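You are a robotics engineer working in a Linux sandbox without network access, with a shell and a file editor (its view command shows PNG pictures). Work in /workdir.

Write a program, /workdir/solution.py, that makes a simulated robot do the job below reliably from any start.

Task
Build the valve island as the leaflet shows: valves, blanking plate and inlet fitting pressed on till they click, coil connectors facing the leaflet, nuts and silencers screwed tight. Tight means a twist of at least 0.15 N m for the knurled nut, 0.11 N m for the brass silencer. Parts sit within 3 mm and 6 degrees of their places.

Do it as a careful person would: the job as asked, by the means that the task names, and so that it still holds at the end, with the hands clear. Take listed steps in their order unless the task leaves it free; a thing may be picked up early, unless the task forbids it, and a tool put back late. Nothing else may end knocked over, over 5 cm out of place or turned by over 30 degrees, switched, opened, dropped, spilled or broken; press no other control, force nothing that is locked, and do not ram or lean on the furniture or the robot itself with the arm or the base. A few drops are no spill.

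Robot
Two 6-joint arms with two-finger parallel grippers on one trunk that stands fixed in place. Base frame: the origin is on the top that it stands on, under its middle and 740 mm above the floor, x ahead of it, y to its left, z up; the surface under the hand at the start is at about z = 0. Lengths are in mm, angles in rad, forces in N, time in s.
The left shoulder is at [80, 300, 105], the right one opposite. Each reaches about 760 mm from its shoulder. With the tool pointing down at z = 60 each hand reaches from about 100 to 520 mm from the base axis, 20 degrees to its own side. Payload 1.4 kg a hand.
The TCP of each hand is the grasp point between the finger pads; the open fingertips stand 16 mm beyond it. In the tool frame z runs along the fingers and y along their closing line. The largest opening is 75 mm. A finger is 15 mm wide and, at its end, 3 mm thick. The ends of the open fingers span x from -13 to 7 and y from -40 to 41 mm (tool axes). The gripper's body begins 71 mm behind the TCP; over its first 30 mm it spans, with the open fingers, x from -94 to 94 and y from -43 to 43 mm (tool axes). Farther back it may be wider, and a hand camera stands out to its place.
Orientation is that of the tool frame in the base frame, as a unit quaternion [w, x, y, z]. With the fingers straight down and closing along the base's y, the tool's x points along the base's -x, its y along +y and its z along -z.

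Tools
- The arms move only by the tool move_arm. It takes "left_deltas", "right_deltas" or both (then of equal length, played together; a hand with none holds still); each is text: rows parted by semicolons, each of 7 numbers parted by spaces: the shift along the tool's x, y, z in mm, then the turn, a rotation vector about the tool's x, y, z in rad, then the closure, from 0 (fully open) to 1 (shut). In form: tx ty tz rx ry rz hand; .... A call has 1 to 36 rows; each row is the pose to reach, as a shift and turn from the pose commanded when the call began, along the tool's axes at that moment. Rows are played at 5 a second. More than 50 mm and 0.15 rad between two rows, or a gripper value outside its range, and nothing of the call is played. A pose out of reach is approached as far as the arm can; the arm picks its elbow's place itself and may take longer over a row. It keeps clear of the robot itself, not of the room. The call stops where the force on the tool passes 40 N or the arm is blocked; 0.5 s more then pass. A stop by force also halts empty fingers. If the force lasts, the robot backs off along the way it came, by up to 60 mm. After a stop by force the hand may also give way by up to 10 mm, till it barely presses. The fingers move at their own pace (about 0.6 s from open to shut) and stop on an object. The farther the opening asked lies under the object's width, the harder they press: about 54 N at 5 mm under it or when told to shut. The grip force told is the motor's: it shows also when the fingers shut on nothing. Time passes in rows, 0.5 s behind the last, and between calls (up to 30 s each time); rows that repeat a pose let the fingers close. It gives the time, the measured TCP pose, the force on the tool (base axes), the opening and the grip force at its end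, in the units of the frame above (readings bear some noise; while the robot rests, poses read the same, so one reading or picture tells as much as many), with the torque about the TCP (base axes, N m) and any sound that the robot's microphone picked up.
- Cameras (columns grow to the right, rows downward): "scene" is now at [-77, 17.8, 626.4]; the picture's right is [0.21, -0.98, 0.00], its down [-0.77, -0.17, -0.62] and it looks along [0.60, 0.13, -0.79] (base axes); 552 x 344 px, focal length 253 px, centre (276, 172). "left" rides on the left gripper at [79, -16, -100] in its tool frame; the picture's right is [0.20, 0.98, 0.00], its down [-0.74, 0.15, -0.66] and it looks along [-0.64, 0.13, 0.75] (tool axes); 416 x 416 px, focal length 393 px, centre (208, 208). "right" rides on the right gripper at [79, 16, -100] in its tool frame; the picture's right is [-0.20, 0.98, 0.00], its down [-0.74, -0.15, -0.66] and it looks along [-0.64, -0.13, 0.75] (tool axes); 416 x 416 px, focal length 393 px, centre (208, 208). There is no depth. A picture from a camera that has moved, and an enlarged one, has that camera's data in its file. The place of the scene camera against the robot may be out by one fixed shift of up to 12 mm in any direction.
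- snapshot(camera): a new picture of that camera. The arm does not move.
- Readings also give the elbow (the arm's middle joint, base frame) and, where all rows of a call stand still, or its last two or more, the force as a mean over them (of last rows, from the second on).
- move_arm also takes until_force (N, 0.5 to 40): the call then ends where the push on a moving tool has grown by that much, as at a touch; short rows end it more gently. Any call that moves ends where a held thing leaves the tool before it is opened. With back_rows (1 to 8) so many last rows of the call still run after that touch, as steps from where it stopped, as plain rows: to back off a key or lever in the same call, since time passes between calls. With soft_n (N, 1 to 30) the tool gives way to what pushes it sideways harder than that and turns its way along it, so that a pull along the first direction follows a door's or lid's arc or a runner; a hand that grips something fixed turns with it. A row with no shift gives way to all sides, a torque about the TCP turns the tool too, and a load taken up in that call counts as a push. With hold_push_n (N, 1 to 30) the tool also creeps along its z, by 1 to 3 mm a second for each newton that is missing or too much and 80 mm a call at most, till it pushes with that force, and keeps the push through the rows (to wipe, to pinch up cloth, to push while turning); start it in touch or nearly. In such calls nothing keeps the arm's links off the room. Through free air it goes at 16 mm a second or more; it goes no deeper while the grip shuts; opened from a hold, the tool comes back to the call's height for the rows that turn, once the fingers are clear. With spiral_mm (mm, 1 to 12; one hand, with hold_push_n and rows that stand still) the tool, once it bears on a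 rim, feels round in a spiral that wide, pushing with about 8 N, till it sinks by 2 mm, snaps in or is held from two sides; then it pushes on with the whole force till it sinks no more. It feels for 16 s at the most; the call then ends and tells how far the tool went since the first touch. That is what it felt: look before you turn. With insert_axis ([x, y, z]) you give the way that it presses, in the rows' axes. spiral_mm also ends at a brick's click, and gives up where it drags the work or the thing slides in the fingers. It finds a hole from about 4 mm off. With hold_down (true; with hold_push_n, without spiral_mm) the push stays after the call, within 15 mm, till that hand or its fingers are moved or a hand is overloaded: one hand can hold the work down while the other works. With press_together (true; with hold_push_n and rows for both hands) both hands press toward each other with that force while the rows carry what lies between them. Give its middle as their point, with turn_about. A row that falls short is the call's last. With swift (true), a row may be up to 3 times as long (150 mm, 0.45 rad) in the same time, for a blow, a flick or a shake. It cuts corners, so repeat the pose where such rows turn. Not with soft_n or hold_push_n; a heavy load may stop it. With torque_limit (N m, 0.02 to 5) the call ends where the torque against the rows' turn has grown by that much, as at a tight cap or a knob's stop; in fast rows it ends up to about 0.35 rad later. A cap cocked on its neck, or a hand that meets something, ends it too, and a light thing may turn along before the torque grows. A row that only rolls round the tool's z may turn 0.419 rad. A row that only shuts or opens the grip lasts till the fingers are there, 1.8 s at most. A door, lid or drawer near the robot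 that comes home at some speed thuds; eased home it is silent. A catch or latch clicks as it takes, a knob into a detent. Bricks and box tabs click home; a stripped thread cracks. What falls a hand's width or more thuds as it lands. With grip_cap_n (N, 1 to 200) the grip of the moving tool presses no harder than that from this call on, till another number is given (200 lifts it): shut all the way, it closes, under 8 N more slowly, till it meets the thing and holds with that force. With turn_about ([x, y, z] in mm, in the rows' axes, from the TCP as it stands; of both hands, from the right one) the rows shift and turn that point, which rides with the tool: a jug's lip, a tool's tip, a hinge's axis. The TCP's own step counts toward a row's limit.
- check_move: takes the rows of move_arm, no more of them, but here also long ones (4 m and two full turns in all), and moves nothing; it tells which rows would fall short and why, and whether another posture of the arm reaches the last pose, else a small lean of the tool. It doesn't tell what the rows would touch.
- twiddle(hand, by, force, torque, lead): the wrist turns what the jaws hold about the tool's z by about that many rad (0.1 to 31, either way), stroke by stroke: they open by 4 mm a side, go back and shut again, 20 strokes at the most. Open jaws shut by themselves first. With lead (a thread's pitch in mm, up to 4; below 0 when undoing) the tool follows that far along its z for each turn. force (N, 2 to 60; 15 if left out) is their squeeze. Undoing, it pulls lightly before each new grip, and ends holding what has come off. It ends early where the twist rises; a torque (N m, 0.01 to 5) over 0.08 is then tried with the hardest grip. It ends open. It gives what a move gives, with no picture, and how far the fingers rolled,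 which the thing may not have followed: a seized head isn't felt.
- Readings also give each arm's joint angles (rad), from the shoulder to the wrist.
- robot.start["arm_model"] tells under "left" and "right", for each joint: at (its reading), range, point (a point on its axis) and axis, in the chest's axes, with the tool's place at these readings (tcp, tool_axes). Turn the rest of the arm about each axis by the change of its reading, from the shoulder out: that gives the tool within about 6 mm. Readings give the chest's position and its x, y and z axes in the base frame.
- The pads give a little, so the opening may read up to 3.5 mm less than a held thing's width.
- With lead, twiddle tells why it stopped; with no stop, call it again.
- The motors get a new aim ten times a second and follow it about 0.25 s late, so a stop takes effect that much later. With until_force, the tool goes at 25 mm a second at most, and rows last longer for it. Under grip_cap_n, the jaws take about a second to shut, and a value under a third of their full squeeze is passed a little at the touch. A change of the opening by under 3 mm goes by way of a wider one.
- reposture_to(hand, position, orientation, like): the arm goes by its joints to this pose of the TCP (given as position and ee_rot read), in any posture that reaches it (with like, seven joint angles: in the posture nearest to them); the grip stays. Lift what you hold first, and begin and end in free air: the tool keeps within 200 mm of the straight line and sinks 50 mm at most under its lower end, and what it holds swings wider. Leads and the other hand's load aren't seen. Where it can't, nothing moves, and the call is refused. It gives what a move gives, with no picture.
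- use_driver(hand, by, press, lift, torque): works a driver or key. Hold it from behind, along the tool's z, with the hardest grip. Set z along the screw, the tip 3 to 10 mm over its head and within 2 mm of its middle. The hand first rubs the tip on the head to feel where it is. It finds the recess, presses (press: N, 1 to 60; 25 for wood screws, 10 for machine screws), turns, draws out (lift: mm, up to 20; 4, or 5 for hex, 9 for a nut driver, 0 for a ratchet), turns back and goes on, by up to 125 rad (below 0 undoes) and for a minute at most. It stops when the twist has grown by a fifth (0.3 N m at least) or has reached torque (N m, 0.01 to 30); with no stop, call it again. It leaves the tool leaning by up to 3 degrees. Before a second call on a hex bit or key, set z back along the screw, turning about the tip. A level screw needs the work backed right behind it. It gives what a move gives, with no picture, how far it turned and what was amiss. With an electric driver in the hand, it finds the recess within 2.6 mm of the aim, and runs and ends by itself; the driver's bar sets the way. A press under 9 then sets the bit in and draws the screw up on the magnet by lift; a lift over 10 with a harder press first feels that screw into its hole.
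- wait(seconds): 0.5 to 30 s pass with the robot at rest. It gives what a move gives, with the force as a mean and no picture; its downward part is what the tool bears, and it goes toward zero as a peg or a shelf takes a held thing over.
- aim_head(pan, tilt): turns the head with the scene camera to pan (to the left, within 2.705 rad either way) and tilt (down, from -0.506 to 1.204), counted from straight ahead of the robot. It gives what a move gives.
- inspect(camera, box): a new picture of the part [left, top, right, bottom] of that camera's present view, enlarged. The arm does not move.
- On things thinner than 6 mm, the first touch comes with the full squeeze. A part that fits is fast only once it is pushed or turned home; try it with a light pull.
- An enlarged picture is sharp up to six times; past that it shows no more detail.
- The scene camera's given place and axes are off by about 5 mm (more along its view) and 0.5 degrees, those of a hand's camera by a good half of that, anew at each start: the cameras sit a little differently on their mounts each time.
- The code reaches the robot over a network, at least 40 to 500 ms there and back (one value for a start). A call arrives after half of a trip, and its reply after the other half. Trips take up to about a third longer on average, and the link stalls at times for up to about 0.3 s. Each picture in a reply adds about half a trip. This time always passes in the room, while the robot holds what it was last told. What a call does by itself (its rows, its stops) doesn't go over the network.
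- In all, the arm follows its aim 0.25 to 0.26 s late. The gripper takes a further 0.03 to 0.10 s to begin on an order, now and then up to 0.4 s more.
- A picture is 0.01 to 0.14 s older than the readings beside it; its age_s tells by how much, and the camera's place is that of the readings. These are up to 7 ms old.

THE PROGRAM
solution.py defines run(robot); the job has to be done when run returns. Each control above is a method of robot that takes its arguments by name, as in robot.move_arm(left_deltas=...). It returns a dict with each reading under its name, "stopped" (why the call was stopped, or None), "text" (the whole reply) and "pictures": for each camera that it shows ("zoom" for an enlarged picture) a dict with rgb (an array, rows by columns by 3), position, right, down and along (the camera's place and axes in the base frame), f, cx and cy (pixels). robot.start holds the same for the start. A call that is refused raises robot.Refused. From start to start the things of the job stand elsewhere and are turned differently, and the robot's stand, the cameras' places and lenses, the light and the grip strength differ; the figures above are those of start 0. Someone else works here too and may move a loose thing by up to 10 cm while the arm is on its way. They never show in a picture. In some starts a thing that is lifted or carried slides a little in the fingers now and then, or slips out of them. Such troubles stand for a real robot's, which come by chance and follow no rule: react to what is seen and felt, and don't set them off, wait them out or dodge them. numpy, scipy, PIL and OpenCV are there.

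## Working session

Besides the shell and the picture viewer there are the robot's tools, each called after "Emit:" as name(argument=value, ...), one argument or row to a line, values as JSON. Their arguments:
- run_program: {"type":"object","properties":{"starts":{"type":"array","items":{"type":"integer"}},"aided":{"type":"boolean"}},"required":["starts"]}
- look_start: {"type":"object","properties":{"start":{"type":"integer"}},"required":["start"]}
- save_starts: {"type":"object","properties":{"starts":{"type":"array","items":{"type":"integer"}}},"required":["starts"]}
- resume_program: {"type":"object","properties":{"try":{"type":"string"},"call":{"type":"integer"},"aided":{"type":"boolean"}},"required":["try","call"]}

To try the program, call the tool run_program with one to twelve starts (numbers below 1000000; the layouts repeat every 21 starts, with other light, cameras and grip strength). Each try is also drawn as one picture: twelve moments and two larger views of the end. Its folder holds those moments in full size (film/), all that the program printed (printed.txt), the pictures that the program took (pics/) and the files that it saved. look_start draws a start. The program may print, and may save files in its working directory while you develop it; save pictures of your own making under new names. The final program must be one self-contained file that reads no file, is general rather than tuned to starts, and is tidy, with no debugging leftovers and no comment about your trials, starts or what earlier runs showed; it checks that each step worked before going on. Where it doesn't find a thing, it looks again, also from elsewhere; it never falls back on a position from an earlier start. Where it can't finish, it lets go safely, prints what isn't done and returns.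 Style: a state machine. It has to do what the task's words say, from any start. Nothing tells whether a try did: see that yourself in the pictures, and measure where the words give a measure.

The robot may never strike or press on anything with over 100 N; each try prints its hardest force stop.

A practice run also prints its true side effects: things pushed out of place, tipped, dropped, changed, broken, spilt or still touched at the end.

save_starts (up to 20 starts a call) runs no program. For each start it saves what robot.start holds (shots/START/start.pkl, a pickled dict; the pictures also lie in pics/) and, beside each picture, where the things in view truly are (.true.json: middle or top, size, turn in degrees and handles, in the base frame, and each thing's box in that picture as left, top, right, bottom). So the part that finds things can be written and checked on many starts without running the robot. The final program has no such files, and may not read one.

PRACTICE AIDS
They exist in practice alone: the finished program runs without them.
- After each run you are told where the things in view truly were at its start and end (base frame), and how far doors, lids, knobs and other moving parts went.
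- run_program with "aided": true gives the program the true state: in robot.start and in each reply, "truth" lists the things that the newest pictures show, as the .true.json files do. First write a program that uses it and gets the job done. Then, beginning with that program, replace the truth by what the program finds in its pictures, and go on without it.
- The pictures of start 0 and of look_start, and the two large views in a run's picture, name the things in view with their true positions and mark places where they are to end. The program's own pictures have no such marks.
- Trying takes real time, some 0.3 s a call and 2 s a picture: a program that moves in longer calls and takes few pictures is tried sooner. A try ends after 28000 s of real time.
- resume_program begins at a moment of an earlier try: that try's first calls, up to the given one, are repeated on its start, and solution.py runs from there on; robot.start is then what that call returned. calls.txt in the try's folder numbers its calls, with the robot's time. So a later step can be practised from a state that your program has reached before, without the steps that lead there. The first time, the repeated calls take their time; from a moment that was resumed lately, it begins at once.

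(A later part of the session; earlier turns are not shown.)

```bash
cd /workdir; wc -l src/*; cat src/k_job.py
```

```text
   120 src/a_geom.py
   149 src/b_shapes.py
   108 src/c_parts.py
   212 src/d_fit.py
   404 src/e_arm.py
   127 src/f_see.py
   351 src/g_parts.py
   235 src/h_world.py
   411 src/i_plan.py
   306 src/j_skills.py
   571 src/k_job.py
  2994 total
# ----------------------------------------------------------------------------------------------------------
# The job
# ----------------------------------------------------------------------------------------------------------

State = enum.Enum("State", "FIND_MANIFOLD READ_LEAFLET SURVEY CALIBRATE CHOOSE SEARCH PEER EXAMINE FETCH PUSH "
                           "SET_DOWN INSERT SEAT VERIFY PRESS ALIGN SCREW RECOVER FINISH")

# So many states may pass without one more part done; trouble counts as several.
PATIENCE, TROUBLE_COSTS = 220, 8

# Besides a step that fails, a picture without what is sought in it can leave a fit with nothing to reckon on.
MISHAPS = (Trouble, ValueError, IndexError, cv2.error)


class Job:
    """Each state is the method of its name, and gives the next state. Trouble in any of them leads to RECOVER."""

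    def __init__(self, robot):
        self.robot, self.head = robot, Head(robot)
        self.world = World([Arm(robot, side) for side in ("left", "right")])
        self.worker = Worker(self.world.arms[0], self.world)
        self.slot = self.part = self.move = self.pushed = None
        self.searches, self.peers_left, self.most_done, self.patience = 0, 0, 0, PATIENCE

    @property
    def arm(self):
        return self.worker.arm

    def run(self, state=State.FIND_MANIFOLD):
        while state:
            checkpoint(self, state)
            try:
                state = getattr(self, state.name.lower())()
                self.patience -= 1
            except (*MISHAPS, self.robot.Refused):
                trace("TROUBLE", _why())
                state = State.RECOVER
                self.patience -= TROUBLE_COSTS
            done = sum(slot.done for slot in self.world.slots)
            if done > self.most_done:
                self.most_done, self.patience = done, PATIENCE
            if state and self.patience <= -4 * TROUBLE_COSTS * bool(self.arm.load):
                state = State.FINISH

    # Keeping the arms out of the way

    def park(self, arm, posture=None):
        goal = arm.home if posture is None else posture
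        if np.abs(arm.q - goal).max() > 5 * DEG:
            Worker(arm, self.world).travel(goal)

    def employ(self, arm):
        """Parks the other arm. True if this one is ready for work, False if it has yet to be calibrated."""
        if arm is not self.arm:
            self.park(self.arm)
            self.worker = Worker(arm, self.world)
        return arm.calibrated

    # Getting to know the workplace

    def find_manifold(self):
        world, head = self.world, self.head
        pictures = itertools.chain([head.whole], (head.face(np.array([350, y, 0])) for y in (0, 250, -250)))
        rough = next((T for T in map(spot_manifold, pictures) if T is not None), None)
        if rough is not None:
            world.arms.sort(key=lambda arm: norm(arm.foot - rough[:3, 3]))
            world.arms[0].home = world.arms[0].swung_out
        for arm in world.arms:
            arm.anchor()
            arm.play([np.r_[arm.q[0], arm.home[1:]], arm.home])
        if rough is None:
            raise Trouble("no manifold in sight")
        head.face(rough[:3, 3])
        picture = head.picture(apply(rough, MANIFOLD.corners), 40)
        M = fit_manifold(picture, rough)
        if M is None:
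            raise Trouble("the manifold can't be made out")
        head.table, head.correction = table_colour(picture, M), shift(z=-M[2, 3])
        world.M = pose(rz(yaw_of(M)), M[:3, 3] * [1, 1, 0])
        world.fixtures = [(MANIFOLD, world.M, 4), (MANIFOLD_BASE, world.M, 4)]
        rack = find_rack(head.picture(apply(world.M, rectangle(-200, 200, 70, 170, 20)), 30), world.M)
        if rack is not None:
            world.fixtures.append((RACK, rack, 4))
        self.worker = Worker(world.arms[0], world)
        return State.READ_LEAFLET

    def read_leaflet(self):
        world = self.world
        for posture, margin in ((self.arm.swung_out, 50), (self.arm.swung_out, 120), (self.arm.drawn_in, 80)):
            self.park(self.arm, posture)
            picture = self.head.picture(apply(world.M, box(-250, 250, 220, 400, 0, 265).corners[[0, 1, 6, 7]]), margin)
            sheet = find_leaflet(picture, world.M)
            order = sheet is not None and read_order(self.head.picture(apply(sheet, [147, 65, 0]), 70), sheet)
            trace("leaflet", sheet is not None, order)
            if order:
                world.fixtures.append((EASEL, pose(rz(yaw_of(sheet)), sheet[:3, 3] * [1, 1, 0]), 8))
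                world.slots = island_slots(order)
                return State.SURVEY
        raise Trouble("the leaflet can't be read")

    def scan_table(self, near, enough):
        """Goes with the head camera over what it has not seen of the table, from a point outward, till enough() holds."""
        world = self.world
        tiles = [apply(world.M, rectangle(x - 100, x + 100, y - 100, y + 100, 20))
                 for x in range(-600, 601, 200) for y in (-200, 0, 200)]
        for tile in sorted(tiles, key=lambda t: norm(t.mean(0) - near)):
            if not enough() and (world.likely[norm(world.cells() - tile.mean(0)) < 130] > 0.5).sum() > 2:
                world.notice(self.head, self.head.picture(tile, 45), tile.mean(0), 112)

    def survey(self):
        self.scan_table(apply(self.world.M, [-2000, 0, 0]), lambda: False)
        self.world.forget_surplus()
        return State.CALIBRATE

    def calibrate(self):
        """Has the hand look at the manifold from several postures; this also shows what lies behind it."""
        world, worker, arm = self.world, self.worker, self.arm
        worker.set_opening(FULL_OPENING)
        views = [(apply(world.M, [x, 20, DECK]), roll * DEG) for x, roll in ((-130, 0), (130, 0), (0, 50), (0, -50))]
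        for posture in (arm.q, arm.home, arm.drawn_in):
            if arm.mount_support < 0.72:
                self.park(arm, posture)
                arm.find_fingers()
                trace("fingers", d6(offset(arm.mount, arm.told_mount)))
        for target, roll in sorted(views[:2], key=lambda view: norm(view[0] - arm.foot)) + views[2:]:
            worker.travel(plan_view(world, arm, target, roll=roll))
            worker.sight(20 if arm.sightings else 32)
            if arm.sightings and world.missing():
                world.notice(arm, arm.picture(), target, 110)
        arm.calibrated = len(arm.sightings) >= 3
        trace("errors", arm.errors[:6] / DEG, arm.errors[6:9], arm.errors[9:] / DEG)
        if not arm.calibrated:
            raise Trouble(f"the {arm.side} hand doesn't find the manifold")
        return State.PEER if self.searches else State.SEARCH

    def last_seen(self):
        return self.world.M[:3, 3] if self.part is None else self.part.middle

    def search(self):
        """Looks for missing parts with the head, the arm out of the way now here and now there."""
        world, main = self.world, self.world.arms[0]
        if self.searches:
            world.grow_stale()
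        self.employ(main)
        for posture in (main.swung_out, main.drawn_in)[not self.searches:]:
            if world.missing():
                self.park(main, posture)
                self.scan_table(self.last_seen(), lambda: not world.missing())
        self.searches, self.peers_left = self.searches + 1, 20 if self.searches else 10
        return State.PEER

    def peer(self):
        """Looks for missing parts with a hand: at a doubtful find, or at one of the places that the head could not see."""
        world = self.world
        if not world.missing():
            return State.CHOOSE
        if not self.peers_left:
            if self.slot and not any(p.kind == self.slot.kind for p in world.loose):
                self.patience -= 4 * TROUBLE_COSTS
                raise Trouble(f"no {self.slot.kind} is to be found")
            return State.CHOOSE
        find = next((p for p in world.doubtful() if not any(map(p.overlaps, world.not_found))), None)
        point = find.middle if find else world.hiding_place(self.last_seen())
        trace("peer", world.missing(), point, apply(inv(world.M), point))
        if not self.employ(self.arm_for(point)):
            return State.CALIBRATE
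        self.peers_left -= not find
        world.looked_at(point)
        viewer, picture = self.view_of(point, find)
        found = world.notice(viewer, picture, point, 110, find)
        if find and not any(p.overlaps(find) and p.quality > CERTAIN for p in found):
            world.not_found.append(find)
        show("peer", picture, [(p.shape, p.T) for p in world.loose])
        lost = world.astray & set(world.missing())
        if lost and viewer is self.arm and world.cluttered(point):
            self.worker.look_round(point, lost)
        return State.PEER

    # Deciding

    def choose(self):
        """Picks the next part of the leaflet's present step, nearest first, and the way to handle it."""
        world = self.world
        world.heed_clicks(self.arm)
        world.forget_surplus()
        waiting = [s for s in world.slots if not s.done]
        if not waiting:
            return State.FINISH
        self.slot, self.pushed = min(waiting, key=lambda s: (s.step, not s.filled)), None
        if self.slot.filled:
            return State.VERIFY
        pairs = [(p, s) for p in world.loose for s in waiting if p.kind == s.kind and not s.filled]
        pairs.sort(key=lambda pair: norm(pair[0].middle - world.arms[0].foot))
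        due = [(p, s) for p, s in pairs if s.step == self.slot.step]
        if not due:
            return State.SEARCH
        in_the_way = [(p, s) for p, s in pairs if any(0 < norm(p.middle - other.middle) < 120 for other, _ in due)]
        choices = itertools.chain((self.bring_out(p, s) for p, s in pairs if not p.spaced),
                                  (self.take_on(p, s, aside=False) for p, s in due),
                                  (self.push_on(p) for p in dict(due)),
                                  (self.take_on(p, s, aside=True) for p, s in dict(in_the_way).items()))
        state = next(filter(None, choices), None)
        if state is None:
            due[0][0].checked = False
            raise Trouble(f"the {due[0][0].kind} can't be got at")
        return state

    def bring_out(self, part, slot):
        """The state that begins to bring a part into the open while it can still be got at; None if there is no need."""
        world = self.world
        coming = [(s.shape, world.M @ s.seat, 4) for s in world.slots
                  if not s.filled and s.step <= slot.step and s is not slot]
        move = plan_move(world, part, slot, True, coming)
        state = None
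        if move is None or move.play < 2.8 or gap([(part.shape, part.T)], [(MANIFOLD, world.M)]) < 12:
            trace("hemmed in", part.kind, part.middle)
            state = self.take_on(part, slot, slot.step > self.slot.step, 2.8 if move else 0) or self.push_on(part)
        part.spaced = state is None
        return state

    def take_on(self, part, slot, aside, play=0):
        """The state that begins to move this part, or None if it can't be gripped with so much play."""
        self.part = part
        if not part.checked:
            return State.EXAMINE
        self.move = plan_move(self.world, part, slot, aside)
        if self.move is None or self.move.play < play:
            return None
        self.slot = slot
        return State.FETCH if self.employ(self.move.arm) else State.CALIBRATE

    def push_on(self, part):
        """The state that begins to push or rake this part to where it can be gripped, or None."""
        world = self.world
        arms = sorted(world.arms, key=lambda a: abs(norm(part.middle - a.foot) - 380))
        for arm in arms:
            if plan_push(arm, part, world.in_the_way_of(arm, part)):
                self.pushed = part
                return State.PUSH if self.employ(arm) else State.CALIBRATE
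        arm = arms[0]
        raking = norm(part.middle - arm.foot) > 600 and plan_rake(world, arm, part)
        if not raking:
            return None
        (self.part, self.move), self.pushed = raking, part
        if not self.part.checked:
            return State.EXAMINE
        return State.FETCH if self.employ(arm) else State.CALIBRATE

    def arm_for(self, point):
        """The arm that is best placed to look at a point."""
        return min(self.world.arms, key=lambda a: abs(norm(point - a.foot) - 330) - 150 * (a is self.arm))

    def view_of(self, point, part=None):
        """The hand, or where that can't see the point the head, and its picture of the point."""
        try:
            self.worker.face(point, part=part)
            return self.arm, self.arm.picture()
        except NoWay:
            self.park(self.arm, self.arm.drawn_in if abs(bearing(self.arm, point)) > 1 else None)
            return self.head, self.head.picture(point, 130)

    def examine(self):
        """Looks at the part from close by, which tells how it lies and whether it is still there."""
        world, part = self.world, self.part
        if not self.employ(self.arm_for(part.middle)):
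            return State.CALIBRATE
        if part.stray:
            world.loose.remove(part)
            if self.worker.look_closely(part):
                return State.CHOOSE
        viewer, picture = self.view_of(part.middle, part)
        found = [p for p in world.notice(viewer, picture, part.middle, 120, part) if p.kind == part.kind]
        show("examine", picture, [(p.shape, p.T) for p in world.loose])
        trace("examine", part.kind, [(p.quality, d6(offset(p.T, part.T))) for p in found])
        near = [p for p in found if norm(p.middle - part.middle) < 45]
        for p in near:
            p.checked, p.spaced = True, part.spaced
        unclear = all(p.quality < PLAIN for p in near) if near else part.kind in world.missing()
        if unclear and part.kind in world.astray and viewer is self.arm and world.cluttered(part.middle):
            if self.worker.look_round(part.middle, [part.kind]):
                return State.CHOOSE
        if not any(map(part.overlaps, found)):
            world.not_found.append(part)
        return State.SEARCH if part.kind in world.missing() and not found else State.CHOOSE

    # Handling a loose part

    def push(self):
        """Pushes or rakes a part over the table, with the closed fingers or with the long part that they hold."""
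        world, worker, arm, part = self.world, self.worker, self.arm, self.pushed
        obstacles = world.obstacles(part, arm) + ([(arm.load.shape, self.move.target, 3)] if arm.load else [])

        def plan():
            held = (self.move.width, [(arm.load.shape, arm.load.T)]) if arm.load else ()
            found = plan_push(arm, part, obstacles, *held) or plan_push(arm, part, obstacles, *held, margin=0.0)
            if found is None:
                raise Trouble(f"the {part.kind} can't be pushed")
            return found

        part.checked, top = False, apply(part.T, part.shape.corners)[:, 2].max()
        if not arm.load:
            worker.set_opening(0)
        first = plan()
        worker.approach(first.tool, top + 12 - apply(first.tool, first.contact)[2])
        worker.locate(part, 16)
        push = plan()
        if apart(push.tool, first.tool) > 25:
            worker.approach(push.tool, top + 12 - apply(push.tool, push.contact)[2])
        trace("push", part.kind, math.acos(-push.tool[2, 2]) / DEG, arm.postures(push.tool)[0] / DEG, push.step, push.riding)
        for over in (16, 4) if push.riding else (16, 0):
            hover = arm.above(push.tool, [over])[0]
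            worker.move(arm.line(arm.tool, arm.true_pose(hover), 4))
            arm.settle(arm.true_pose(hover), push.contact, 1.5, 2.5, 3 * DEG)
        if push.riding:
            arm.dip(8, push.contact)
        miss = apply(arm.tool, push.contact) - apply(push.tool, push.contact)
        trace("touch", miss)
        path = arm.line(arm.tool, shift(*push.step + miss * UP) @ push.tool, 5)
        worker.move([arm.pushing(q, 3 * push.riding, push.contact) for q in [arm.q, *path]])
        trace("pushed along", apply(arm.tool, push.contact) - apply(push.tool, push.contact))
        part.T = shift(*push.step) @ part.T
        worker.rise(top + 15)
        return State.SET_DOWN if arm.load else State.CHOOSE

    def fetch(self):
        world, worker, arm, part, move = self.world, self.worker, self.arm, self.part, self.move

        def hand():
            return (spun_like(part.T, move.source) if part.kind in ROUND else part.T) @ move.grip

        opening, play = best_opening(arm, hand(), move.width, world.obstacles(part, arm))
        trace("fetch", arm.side, part.kind, "tilt", math.asin(hand()[2, 0]) / DEG, "width", move.width, opening, play, move.final)
        for tool in (hand(), move.target @ move.grip):
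            if not worker.may_take(tool):
                world.barred_poses[arm.side].append(tool)
                return State.CHOOSE
        world.failed_poses.append(hand())
        part.checked = False
        worker.set_opening(opening)
        over = max(hand()[2, 3], apply(part.T, part.shape.corners)[:, 2].max()) + 22 - hand()[2, 3]
        worker.approach(hand(), over, along_pads=True)
        worker.locate(part, 14)
        for stage in np.arange(min(over, 24), 0, -12 if play > 5 else -6):
            high = arm.true_pose(arm.above(hand(), [stage], along_pads=True)[0])
            worker.move(arm.line(arm.tool, high, 6))
            arm.settle(high, TIP, max(0.6, play / 4), 3.0, 2 * DEG)
            if stage == 12:
                worker.locate(part, 4)
        worker.move(arm.line(arm.tool, shift(z=1) @ hand(), 4))
        arm.settle(hand(), PAD, 1.0, 1.2, 1.2 * DEG)
        trace("at grip", d6(offset(arm.tool, hand())))
        if apart(arm.tool, hand()) > 10:
            raise Trouble(f"the fingers don't get round the {part.kind}")
        held = inv(arm.tool) @ part.T
        arm.grip([0])
        if abs(arm.width + 0.6 - move.width) > 3.5:
            raise Trouble(f"the fingers did not close on the {part.kind}")
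        world.failed_poses.pop()
        world.loose.remove(part)
        planned = inv(hand()) @ part.T
        arm.load = Part(part.kind, nudge(planned, offset(held, planned) * [1, 0, 1, 0, 1, 0]), part.score, part.quality)
        worker.rise(45 if part.stray else 25)
        worker.measure_load()
        return State.PUSH if self.pushed else State.INSERT if move.final else State.SET_DOWN

    def hand_at_target(self):
        """The tool's pose that brings the load, as it now sits in the fingers, to the move's target."""
        held = self.arm.load.T
        return self.move.target @ inv(spun_like(held, inv(self.move.grip)) if self.part.kind in ROUND else held)

    def set_down(self):
        """Puts the load on the table; if it has turned in the fingers, the hand makes up for that as far as it can."""
        world, worker, arm, part = self.world, self.worker, self.arm, self.part
        planned, level = self.move.target @ self.move.grip, lowest([(part.shape, self.move.target)])

        def hand():
            for share in (1, 0.6, 0.3, 0):
                tool = nudge(planned, share * offset(self.hand_at_target(), planned))
                tool = shift(z=level - lowest([(part.shape, tool @ arm.load.T)])) @ tool
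                q, room = arm.postures(shift(z=3) @ tool)
                if room > DEG and off_the_table(tool) and clearance(arm, q, world.obstacles(arm), arm.width + 4, 1) > 0:
                    break
            return tool

        worker.approach(hand(), 14)
        with contextlib.suppress(Trouble):
            worker.measure_load()
        worker.move(arm.line(arm.tool, shift(z=2) @ hand(), 4))
        for _ in range(3):
            before = arm.tool[2, 3]
            arm.dip(5, PAD)
            if before - arm.tool[2, 3] < 2.5:
                break
        T = arm.tool @ arm.load.T
        trace("set down", d6(offset(arm.tool, hand())))
        part.T, part.spaced = shift(z=-lowest([(part.shape, T)])) @ T, True
        worker.let_go(world.obstacles(arm))
        world.loose.append(part)
        return State.EXAMINE

    # Building

    def insert(self):
        """Carries the part over its place and gets it onto its pins or stem, or into its hole."""
        worker, arm, slot = self.worker, self.arm, self.slot
        if clearance(arm, arm.solve(self.hand_at_target()), self.world.obstacles(arm), arm.width + 3, 1) < 0:
            raise Trouble(f"the {slot} has turned in the fingers")
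        worker.approach(self.hand_at_target(), slot.meets_at - slot.rests_at + 12)
        worker.sight(12)
        ahead = unit((arm.tool @ arm.mount)[:3, 2] * [1, 1, 0])
        for along, across in ((0, 0), (-1, 0), (1, 0), (0, 1), (0, -1), (-2, 0), (2, 0)):
            if worker.enter(slot, slot.catch * (along * ahead + across * np.cross(UP, ahead))):
                return State.SEAT
            arm.dip(worker.height_over(slot) - slot.meets_at - 5, arm.load.T[:3, 3])
        raise Trouble(f"the {slot} does not go in")

    def seat(self):
        """Takes the part down to its place and pushes it home, or gives it its first turn."""
        world, worker, arm, slot = self.world, self.worker, self.arm, self.slot
        foot = arm.load.T[:3, 3]
        if slot.thread:
            arm.push(STARTING_PUSH, foot)
            centre, obstacles = (arm.tool @ arm.load.T)[:3, 3], world.obstacles(arm)
            tools = [about(rz(-a * DEG), centre) @ arm.tool for a in np.arange(0, 181, 7.5)]
            postures, room = arm.postures(np.array(tools))
            clear = [r > DEG and clearance(arm, q, obstacles, arm.width + 8, 3) >= 2 for q, r in zip(postures, room)]
            tools = tools[:1 + np.cumprod(clear[1:]).sum()]
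            worker.stroke(tools, 1, STARTING_PUSH)
            trace("first stroke", len(tools) * 7.5, worker.height_over(slot))
        elif not slot.fast and not slot.snapped:
            worker.move(arm.line(arm.tool, worker.hand_for(shift(z=-1) @ worker.local @ slot.seat), 3))
            trace("down", d6(offset(arm.tool @ arm.load.T, worker.local @ slot.seat)), arm.clicks)
            worker.bear_down(slot, foot)
            slot.fast |= not slot.clicks
            trace("pushed", d6(offset(arm.tool @ arm.load.T, worker.local @ slot.seat)), arm.clicks)
        worker.let_go(world.obstacles(arm))
        world.heed_clicks(arm, slot)
        slot.filled = True
        if slot.kind == "nut":
            slot.under.done = False
        return State.CHOOSE

    def verify(self):
        """Looks at a part on the island: is it there, and does it have to be pressed, screwed or turned straight?"""
        world, slot = self.world, self.slot
        self.employ(world.arms[0])
        miss = self.worker.miss_of(slot)
        felt = slot.fast if slot.thread else slot.snapped or any(s.under is slot and s.filled for s in world.slots)
        if miss is None and not felt:
            slot.filled = slot.fast = False
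            self.part = Part(slot.kind, world.M @ slot.seat, 0, 1)
            world.loose.append(self.part)
            raise Trouble(f"the {slot} is not in its place")
        miss = np.zeros(6) if miss is None else miss
        slot.standing = miss[2]
        if slot.fast and slot.mendings < 2 and (slot.standing > 2.5 or slot.kind == "coil" and abs(miss[5]) > 3 * DEG):
            slot.fast, slot.mendings = False, slot.mendings + 1
        if not slot.fast:
            return State.SCREW if slot.thread else State.PRESS if slot.clicks else State.ALIGN
        slot.done = True
        return State.CHOOSE

    def press(self):
        """Presses on top of a part that may not have clicked. One that sits in its place and stays silent is home."""
        world, worker, arm, slot = self.world, self.worker, self.arm, self.slot
        tool, contact, opening = plan_press(world, arm, slot, worker.local @ slot.seat)
        standing, had_snapped, slot.snapped = np.clip(slot.standing, 0, slot.meets_at), slot.snapped, False
        worker.set_opening(opening)
        worker.approach(tool, standing + 8)
        arm.settle(shift(z=standing + 3) @ tool, contact, 0.8, 1.5, 1.5 * DEG)
        arm.dip(5, contact)
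        worker.bear_down(slot, contact)
        trace("pressed", apply(arm.tool, contact) - apply(tool, contact), slot.fast)
        worker.rise(55 if slot.kind in VALVE_COLOURS else 20)
        world.heed_clicks(arm, slot)
        if not slot.snapped and standing < 2.5:
            world.suspect(slot.or_else)
            slot.fast, slot.snapped, slot.or_else = had_snapped, True, []
        return State.VERIFY

    def align(self):
        """Closes the fingers square on a coil that has turned or stuck on its stem, and takes it down."""
        worker, arm, slot = self.worker, self.arm, self.slot
        tool, contact, opening = plan_press(self.world, arm, slot, worker.local @ slot.seat)
        worker.set_opening(opening)
        worker.approach(tool, 48)
        for over in (36, 24, 12, np.clip(slot.standing, 0, 8)):
            hover = arm.true_pose(arm.above(tool, [over])[0])
            worker.move(arm.line(arm.tool, hover, 4))
            arm.settle(hover, contact, 1.0, 2.5, 1 * DEG)
        arm.grip([0, 0], 15)
        arm.push(3, contact)
        arm.grip([arm.width + 3.5, arm.width + 3.5, opening])
        worker.rise(50)
        slot.fast = True
        return State.CHOOSE

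    def screw(self):
        """Turns the part stroke by stroke till it gets stiff, and holds in a fresh grip against the twist asked for."""
        world, worker, arm, slot = self.world, self.worker, self.arm, self.slot
        thread, opening = slot.thread, HOLDS[slot.kind][0][2] + 13
        standing = float(np.clip(slot.standing, 0, thread.length))
        centre = apply(worker.local @ slot.seat, (thread.grip_height + standing) * UP)
        stack = [s for s in world.slots if s.seat[0, 3] == slot.seat[0, 3]]
        tools = plan_strokes(arm, centre, standing, opening, world.obstacles(arm, *stack))
        advance = thread.pitch * (len(tools) - 1) * 7.5 / 360
        trace("strokes", len(tools) * 7.5 - 7.5, math.acos(-tools[0][2, 2]) / DEG)
        worker.set_opening(opening)
        worker.approach(tools[0], 26)
        worker.move(arm.above(tools[0], (20, 15, 10, 5, 1)))
        sunk, stiff = 0.0, []
        for _ in range(int((thread.length + 5) / advance) + 4):
            arm.settle(shift(z=-sunk) @ tools[0], PAD, 2.5, 2.0, 4 * DEG)
            sink = 0.0 if stiff else min(advance, standing - sunk)
            starting, ending = standing - sunk > thread.length - 0.6 and not stiff, standing - sunk - sink < 1
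            twist = worker.stroke(shift(z=-sunk) @ tools[:6 if stiff else None], sink, STARTING_PUSH * starting,
                                  8 if ending else 30)
            trace("stroke", twist, arm.width, d6(offset(arm.tool @ shift(*PAD), shift(z=-sunk - sink) @ tools[-1] @ shift(*PAD))))
            if abs(arm.width + 13 - opening) > 4:
                raise Trouble(f"the fingers did not close on the {slot}")
            sunk, stiff = sunk + sink, stiff + [twist] if twist > STIFF else []
            slot.fast = len(stiff) > 1 and max(stiff) >= thread.tight + (FREE_TWIST if len(stiff) < 3 else 0)
            if slot.fast:
                arm.grip([opening])
                worker.rise(32)
                return State.CHOOSE
            worker.swing_back(shift(z=-sunk) @ tools, opening)
        raise Trouble(f"the {slot} does not get tight")

    # Trouble, and the end

    def recover(self):
        """Takes the hand up and away from whatever went wrong. A load gets one more try, and is then put back."""
        world, worker, arm, move = self.world, self.worker, self.arm, self.move
        arm.anchor()
        if not world.slots:
            return State.FIND_MANIFOLD
        if arm.load and arm.width > EMPTY:
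            move.troubles += 1
            if move.troubles == 2:
                world.failed_poses.append(move.target @ move.grip)
                move.target, move.final = move.source, False
            worker.rise(20)
            return State.INSERT if move.final else State.SET_DOWN
        if self.part:
            world.astray.add(self.part.kind)
        if arm.load:
            T, arm.load = arm.tool @ arm.load.T, None
            self.part.T = shift(z=world.ground(T[:3, 3]) - lowest([(self.part.shape, T)])) @ T
            world.loose.append(self.part)
        if arm.opening == 0 and arm.width > 2:
            arm.grip([arm.width + 10])
        if height(arm, arm.q) < 110:
            worker.rise(min(120 - height(arm, arm.q), 60))
        if not arm.calibrated:
            return State.CALIBRATE
        return State.EXAMINE if self.part in world.loose and not self.part.checked else State.CHOOSE

    def finish(self):
        try:
            if self.arm.load:
                self.worker.let_go(self.world.obstacles(self.arm))
            self.park(self.arm)
        except (*MISHAPS, self.robot.Refused) as trouble:
            print("The arm could not be parked:", trouble)
        undone = [str(s) for s in self.world.slots if not s.done] if self.world.slots else ["all of it"]
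        print("Not done: " + ", ".join(undone) if undone else "The valve island is built.")


def run(robot):
    Job(robot).run()
```

```bash
cd /workdir; cat src/j_skills.py
```

```text
# ----------------------------------------------------------------------------------------------------------
# What an arm does with the help of its camera
# ----------------------------------------------------------------------------------------------------------

# A thing counts as seen where this share of its edges is found.
SEEN = 0.5

# The hand's rolls for looking at a thing from several sides.
SIDES = (0.0, 70 * DEG, -70 * DEG)

# The grip for screwing, in N, lets the pads slip before a thread can strip.
SCREW_GRIP = 30.0

# Till its thread has taken, a part is held down with so many N.
STARTING_PUSH = 3.0

# The wrist's own friction reads as up to so many N m, and from so many on a thread is stiff.
FREE_TWIST, STIFF = 0.06, 0.1


class Worker:
    """An arm at work. `local` is the manifold's pose as its camera last saw it from close by."""

    def __init__(self, arm, world):
        self.arm, self.world, self.local = arm, world, world.M

    # Getting about

    def arrives(self, path, pace=1.0):
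        arm = self.arm
        return arm.follow(path, pace=pace) or apart(arm.tool, arm.true_pose(path[-1])) < 12

    def move(self, path):
        if not self.arrives(path):
            raise Trouble(f"the {self.arm.side} arm fell short")

    def travel(self, goal):
        """Far out the arm sways, so it goes slowly there; and its friction may pass for a block, so it tries twice."""
        arm = self.arm
        reach = norm((arm.true_pose(np.array([arm.q, goal]))[:, :3, 3] - arm.foot)[:, :2]).max()
        for _ in range(2):
            route = plan_route(arm, goal, self.world.obstacles(arm))
            if self.arrives(np.repeat(route, 2, 0)[:-1], np.clip((780 - reach) / 300, 0.4, 1)):
                return
        raise Trouble(f"the {arm.side} arm fell short")

    def may_take(self, tool):
        """Whether the robot would let the arm come down to this pose of the tool and move a little about it."""
        arm = self.arm
        descent = arm.above(tool, (50, 25, 0))
        if min(arm.self_gap(q, self.world.arms) for q in descent) >= 45:
            return True
        around = arm.postures(np.array([shift(*4 * rz(a * DEG)[:, 0]) @ tool for a in range(0, 360, 90)]))[0]
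        return arm.permits([*(np.r_[q[0], FOLDED[1:]] for q in (arm.q, descent[0])), *descent, *around], last=7)

    def rise(self, by):
        self.move(self.arm.above(self.arm.tool, np.linspace(0, by, int(by / 7) + 2)[1:]))

    def approach(self, tool, over, along_pads=False):
        """Travels to well over a pose of the tool, and comes down to so far over it."""
        high, *path = self.arm.above(tool, over + np.array([18, 12, 6, 0]), along_pads)
        self.travel(high)
        self.move(path)

    def set_opening(self, opening):
        if abs(self.arm.width - opening) > 1:
            self.arm.grip([opening])

    def let_go(self, obstacles):
        """Eases the fingers open as far as there is room, and takes them up off the part."""
        arm = self.arm
        top = apply(arm.tool @ arm.load.T, arm.load.shape.corners)[:, 2].max()
        arm.load = None
        arm.grip([arm.width + 3.5, arm.width + 3.5, best_opening(arm, arm.tool, arm.width + 1, obstacles)[0]])
        self.rise(max(top + 14 - height(arm, arm.q), 20))

    # Looking

    def sight(self, span):
        """A picture, in which the island is sought within span mm; that tells more of the arm's errors."""
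        arm, M = self.arm, self.world.M
        island, covers = self.world.island()
        picture, covers = arm.picture(), covers + arm.covers(2)
        centre, pivot, fits = picture.on_level(picture.middle - [0, 80], DECK), arm.tool[:3, 3], []
        for sway, lean in itertools.product((0, 4, -4), (0, 3.5, -3.5, 7, -7)):
            R = rot(rz(arm.q[0]) @ [sway, lean, 0] * DEG)
            T = search(island, about(R, pivot) @ M, picture, centre, span, np.arange(-6, 7, 3) * DEG, covers)
            T = fit_edges(island, T, [picture], [30, 30, 30, 0.1, 0.1, 0.1], covers, 6, rounds=6).T
            fits.append(fit_edges(island, T, [picture], [30, 30, 30, 0.1, 0.1, 0.1], covers, 4, rounds=6))
            if fits[-1].support > 0.78 or arm.calibrated:
                break
        fit = max(fits, key=lambda f: f.support)
        tool, lever = M @ inv(fit.T) @ arm.tool, np.eye(6)
        lever[:3, 3:] = -np.cross(np.eye(3), tool[:3, 3] - M[:3, 3])
        trace("sight", fit.support, fit.count, d6(offset(tool, arm.tool)))
        show("sight", picture, [(island, fit.T)], covers)
        if fit.support > (0.6 if self.world.astray else 0.78) and fit.count > 100:
            arm.learn(tool, lever @ fit.spread @ lever.T)
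            picture.camera = tool @ arm.mount
            if arm.table is None:
                arm.table = table_colour(picture, M)
        picture.covers = [(shape, picture.camera @ inv(arm.mount), margin) for shape, _, margin in arm.covers(2)[:2]]
        return picture

    def face(self, point, distance=220, roll=0.0, part=None, unlike=()):
        """Goes to where the camera looks down on a point from between the fingers."""
        self.travel(plan_view(self.world, self.arm, point, distance, roll, part, unlike))
        if self.arm.width < 25:
            self.set_opening(40)

    def close_up(self, shape, T, margin):
        return self.arm.picture(apply(T, shape.corners), margin)

    def fit_part(self, kind, T, picture, span, sigma, covers):
        """Fits a part that is expected at T, give or take span mm; a hexagon is tried at several turns."""
        shape, fits = SHAPES[kind], []
        for turn in (0, 20, -20) if kind in ("silencer", "fitting") else (0,):
            guess = T @ pose(rz(turn * DEG))
            found = search(shape, guess, picture, apply(T, shape.centre), span, covers=covers, grain=0.6)
            guess[:3, 3] += apply(found, shape.centre) - apply(guess, shape.centre)
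            fits.append(fit_edges(shape, guess, [picture], sigma, covers, reach=1.5 + span / 10, rounds=6))
        return max(fits, key=lambda f: f.support)

    def locate(self, part, span):
        """Measures a part that lies just under the fingers."""
        covers = self.arm.covers(1.5) + [(s, T, 1) for s, T, _ in self.world.obstacles(part, *self.world.arms)]
        picture = self.close_up(part.shape, part.T, span + 3)
        fit = self.fit_part(part.kind, part.T, picture, span, [4, 4, 4, 0.012, 0.012, 0.12], covers)
        trace("locate", fit.support, d6(offset(fit.T, part.T)))
        show("locate", picture, [(part.shape, fit.T)], covers)
        if fit.support < SEEN:
            raise Trouble(f"the {part.kind} is not where it was")
        part.T = fit.T
        twin = turned_twin(part.kind, fit, picture, covers)
        if twin is not None and not (part.kind == "nut" and part.stray):
            part.flip(twin)
            raise Trouble(f"the {part.kind} lies another way round")

    def measure_load(self):
        """Measures how the part sits between the fingers; it may have slid, or turned about the pads or its stem."""
        arm, load, by_stem = self.arm, self.arm.load, self.arm.width < STEM_WIDTH + 3

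        def fit_near(held, span):
            T, axes = arm.tool @ held, np.kron(np.eye(2), arm.tool[:3, :3])
            spread = axes @ np.diag(np.array([2, 1, 2, 0.012, 0.03, 0.015]) ** 2) @ axes.T
            spread[3:, 3:] += np.outer(T[:3, 2], T[:3, 2]) * 0.08 ** 2 * by_stem
            return self.fit_part(load.kind, T, picture, span, np.linalg.inv(spread), arm.covers()[:2])

        picture = self.close_up(load.shape, arm.tool @ load.T, 7)
        fit = fit_near(load.T, 7)
        if fit.support < 0.6:
            trace("load astray", fit.support)
            picture = self.close_up(load.shape, arm.tool @ load.T, 20)
            turns = itertools.product(range(-30, 31, 10), (0, -20, 20) if by_stem else (0,))
            fits = [fit_near(about(ry(a * DEG), PAD) @ load.T @ about(rz(b * DEG), [0, STEM_Y, 0]), 14) for a, b in turns]
            fit = fit_near(inv(arm.tool) @ max(fits, key=lambda f: f.support).T, 5)
        trace("load", fit.support, d6(offset(inv(arm.tool) @ fit.T, load.T)), arm.width)
        show("load", picture, [(load.shape, fit.T)], arm.covers()[:2])
        if fit.support < SEEN:
            raise Trouble(f"the {load.kind} is not held as it should be")
        load.T = inv(arm.tool) @ fit.T

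    def measure_island(self):
        """Gives the number of edge points that the measurement rests on."""
        (island, covers), arm, M = self.world.island(), self.arm, self.world.M
        picture, covers = arm.picture(), covers + arm.covers(1.5)
        point = apply(arm.tool, TIP) - 30 * UP
        slid = apply(search(island, M, picture, point, 9, covers=covers, grain=1) @ inv(M), point) - point
        fit = max((fit_edges(island, T, [picture], [2.5, 2.5, 2.5, 0.005, 0.005, 0.008], covers, 5, M, rounds=7)
                   for T in (M, shift(*slid) @ M)), key=lambda f: f.support)
        trace("island", fit.support, fit.count, d6(offset(fit.T, self.world.M)))
        show("island", picture, [(island, fit.T)], covers)
        if fit.support < SEEN:
            raise Trouble("the island is not where it should be")
        self.local = fit.T
        return fit.count * (fit.support > 0.7)

    def measure_seated(self, slot):
        """The share of its edges that a part on the island shows, and how far it is off its place."""
        seat = self.local @ slot.seat
        covers = self.arm.covers(1.5) + [(MANIFOLD, self.local, -0.5)]
        covers += [(s.shape, shift(z=s.rests_at * (not s.fast)) @ self.local @ s.seat, -0.3)
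                   for s in self.world.slots if s.filled and s is not slot]
        T = shift(z=slot.rests_at * (not slot.fast)) @ seat
        picture = self.close_up(slot.shape, T, 10)
        free = self.fit_part(slot.kind, T, picture, 8, [2, 2, 2, 0.02, 0.02, 0.1], covers)
        fit = fit_edges(slot.shape, free.T, [picture], [0.15, 0.15, 9, 0.02, 0.02, 9], covers, reach=2, prior=T)
        trace("seated", fit.support, free.support, fit.count, d6(offset(fit.T, seat)))
        show("seated", picture, [(slot.shape, fit.T)], covers)
        miss = offset(fit.T, seat)
        reversed_plate = slot.kind == "plate" and turned_twin(slot.kind, free, picture, covers) is not None
        if reversed_plate or not -6 < miss[2] < slot.meets_at + 2.5:
            return 0.0, miss
        return max(fit.support, free.support - 0.2) * min(1, fit.count / 50), miss

    def miss_of(self, slot):
        """How far a part is off its place, as seen from here or else from other sides; None if it is not there."""
        top, findings = apply(self.world.M @ slot.seat, slot.shape.high * UP), [(0.45, None)]
        for roll in (None, *SIDES) if norm(apply(self.arm.tool, TIP) - top) < 60 else SIDES:
            if roll is not None:
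                with contextlib.suppress(NoWay if roll else ()):
                    self.face(top, 170, roll)
                self.sight(15)
            with contextlib.suppress(Trouble):
                if self.measure_island() > 100 or roll is not None:
                    findings.append(self.measure_seated(slot))
            if findings[-1][0] > 0.6:
                break
        return max(findings, key=lambda finding: finding[0])[1]

    def from_all_sides(self, point, margin=None):
        """Pictures of a point from several sides, enlarged to a margin round it if one is given."""
        self.set_opening(FULL_OPENING)
        pictures = []
        for roll in SIDES:
            with contextlib.suppress(NoWay if pictures else ()):
                self.face(point, 240, roll, unlike=[picture.eye for picture in pictures])
            whole = self.sight(15)
            pictures.append(self.arm.picture(point, margin) if margin else whole)
            pictures[-1].camera, pictures[-1].covers = whole.camera, whole.covers
        return pictures

    def look_closely(self, guess):
        """Looks closely, from several sides, at what may be a stray part. True if it is one."""
        world = self.world
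        close_ups = self.from_all_sides(guess.middle, guess.shape.radius + 22)
        found = [p for p in world.seek_strays(self.arm, close_ups, guess.kind, guess.middle, 25) if p.quality > STRAY_FOUND]
        if found:
            world.take_in_stray(found[0])
        else:
            world.not_found.append(guess)
        return bool(found)

    def look_round(self, point, kinds):
        """Looks round a place for a part of one of these kinds, however it lies. True if there is one."""
        world, pictures = self.world, self.from_all_sides(point)
        guesses = [guess for kind in kinds for guess in world.seek_strays(self.arm, pictures, kind, point, 130)]
        guesses.sort(key=world.trust, reverse=True)
        return any(self.look_closely(guess) for guess in guesses[:3] if world.trust(guess) > STRAY_LIKELY)

    # Putting a part in

    def hand_for(self, T):
        """The tool's pose that brings the load to T; a round one is turned no more than it has to be."""
        arm = self.arm
        return (spun_like(T, arm.tool @ arm.load.T) if arm.load.kind in ROUND else T) @ inv(arm.load.T)

    def height_over(self, slot):
        return (inv(self.local @ slot.seat) @ self.arm.tool @ self.arm.load.T)[2, 3]

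    def enter(self, slot, aside):
        """Lines the load up just over its pins, hole or stem, shifted by aside, and dips it. True if it went in."""
        arm = self.arm
        for over in (6.0, 4.5, 4.5):
            self.measure_load()
            self.measure_island()
            foot, before = arm.load.T[:3, 3], arm.tool
            way = arm.jacobian(arm.q, foot)[:, 1]
            meeting = shift(*(aside + (slot.meets_at - 1) * UP)) @ self.local @ slot.seat
            goal = self.hand_for(nudge(meeting, way / way[2] * np.repeat([over, 7], 3)))
            ok = arm.settle(goal, foot)
            trace("settled", ok, d6(offset(arm.tool @ shift(*foot), goal @ shift(*foot))))
            if norm(offset(arm.tool, before) * [1, 1, 0.5, 100, 100, 100]) < 3:
                break
        deep = max(slot.meets_at - (5.5 if slot.kind == "coil" else 3.5), slot.rests_at + 1.5)
        arm.dip(self.height_over(slot) - max(slot.meets_at - 7, slot.rests_at - 2), foot)
        trace("dipped", slot.meets_at - self.height_over(slot), d6(offset(arm.tool, self.hand_for(self.local @ slot.seat))))
        if self.height_over(slot) > deep:
            arm.dip(4, foot)
            trace("dipped", slot.meets_at - self.height_over(slot))
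        if slot.kind in VALVE_COLOURS and deep < self.height_over(slot) < slot.meets_at:
            self.bear_down(slot, foot)
            trace("forced", slot.meets_at - self.height_over(slot), slot.fast)
        return slot.fast or self.height_over(slot) < deep

    def bear_down(self, slot, point):
        """Pushes harder and harder till the slot's part clicks, and eases off."""
        for force in slot.pushes:
            self.world.heed_clicks(self.arm, slot)
            if not slot.fast:
                self.arm.push(force, point)
        self.arm.push(0, point)
        self.world.heed_clicks(self.arm, slot)

    def stroke(self, tools, sink, force, piece=30):
        """Shuts the fingers and turns them through these poses, so many at a time, till it gets stiff.

        They sink by so much on the way, and bear down with this force. Gives the twist that is left in the wrist.
        """
        arm = self.arm
        path = arm.solve(np.array([shift(z=-sink * s) @ T for s, T in zip(np.linspace(0, 1, len(tools)), tools)]), 0.0)
        path = np.array([arm.pushing(q, force, PAD) for q in path])
        arm.grip([0, 0], SCREW_GRIP)
        for postures in np.array_split(path, math.ceil(len(path) / piece)):
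            arm.follow(postures[::-2][::-1], pace=3)
            if arm.moment[2] > STIFF:
                break
        return arm.moment[2]

    def swing_back(self, tools, opening):
        """Opens the fingers and takes them back to the first of these poses from wherever a stroke has ended."""
        arm = self.arm
        reached = np.argmin([norm(rotvec(inv(T) @ arm.tool)) for T in tools])
        arm.follow([arm.q, arm.q, *arm.solve(tools[:max(reached, 1):3][::-1], 0.0)], opening, pace=3)
```

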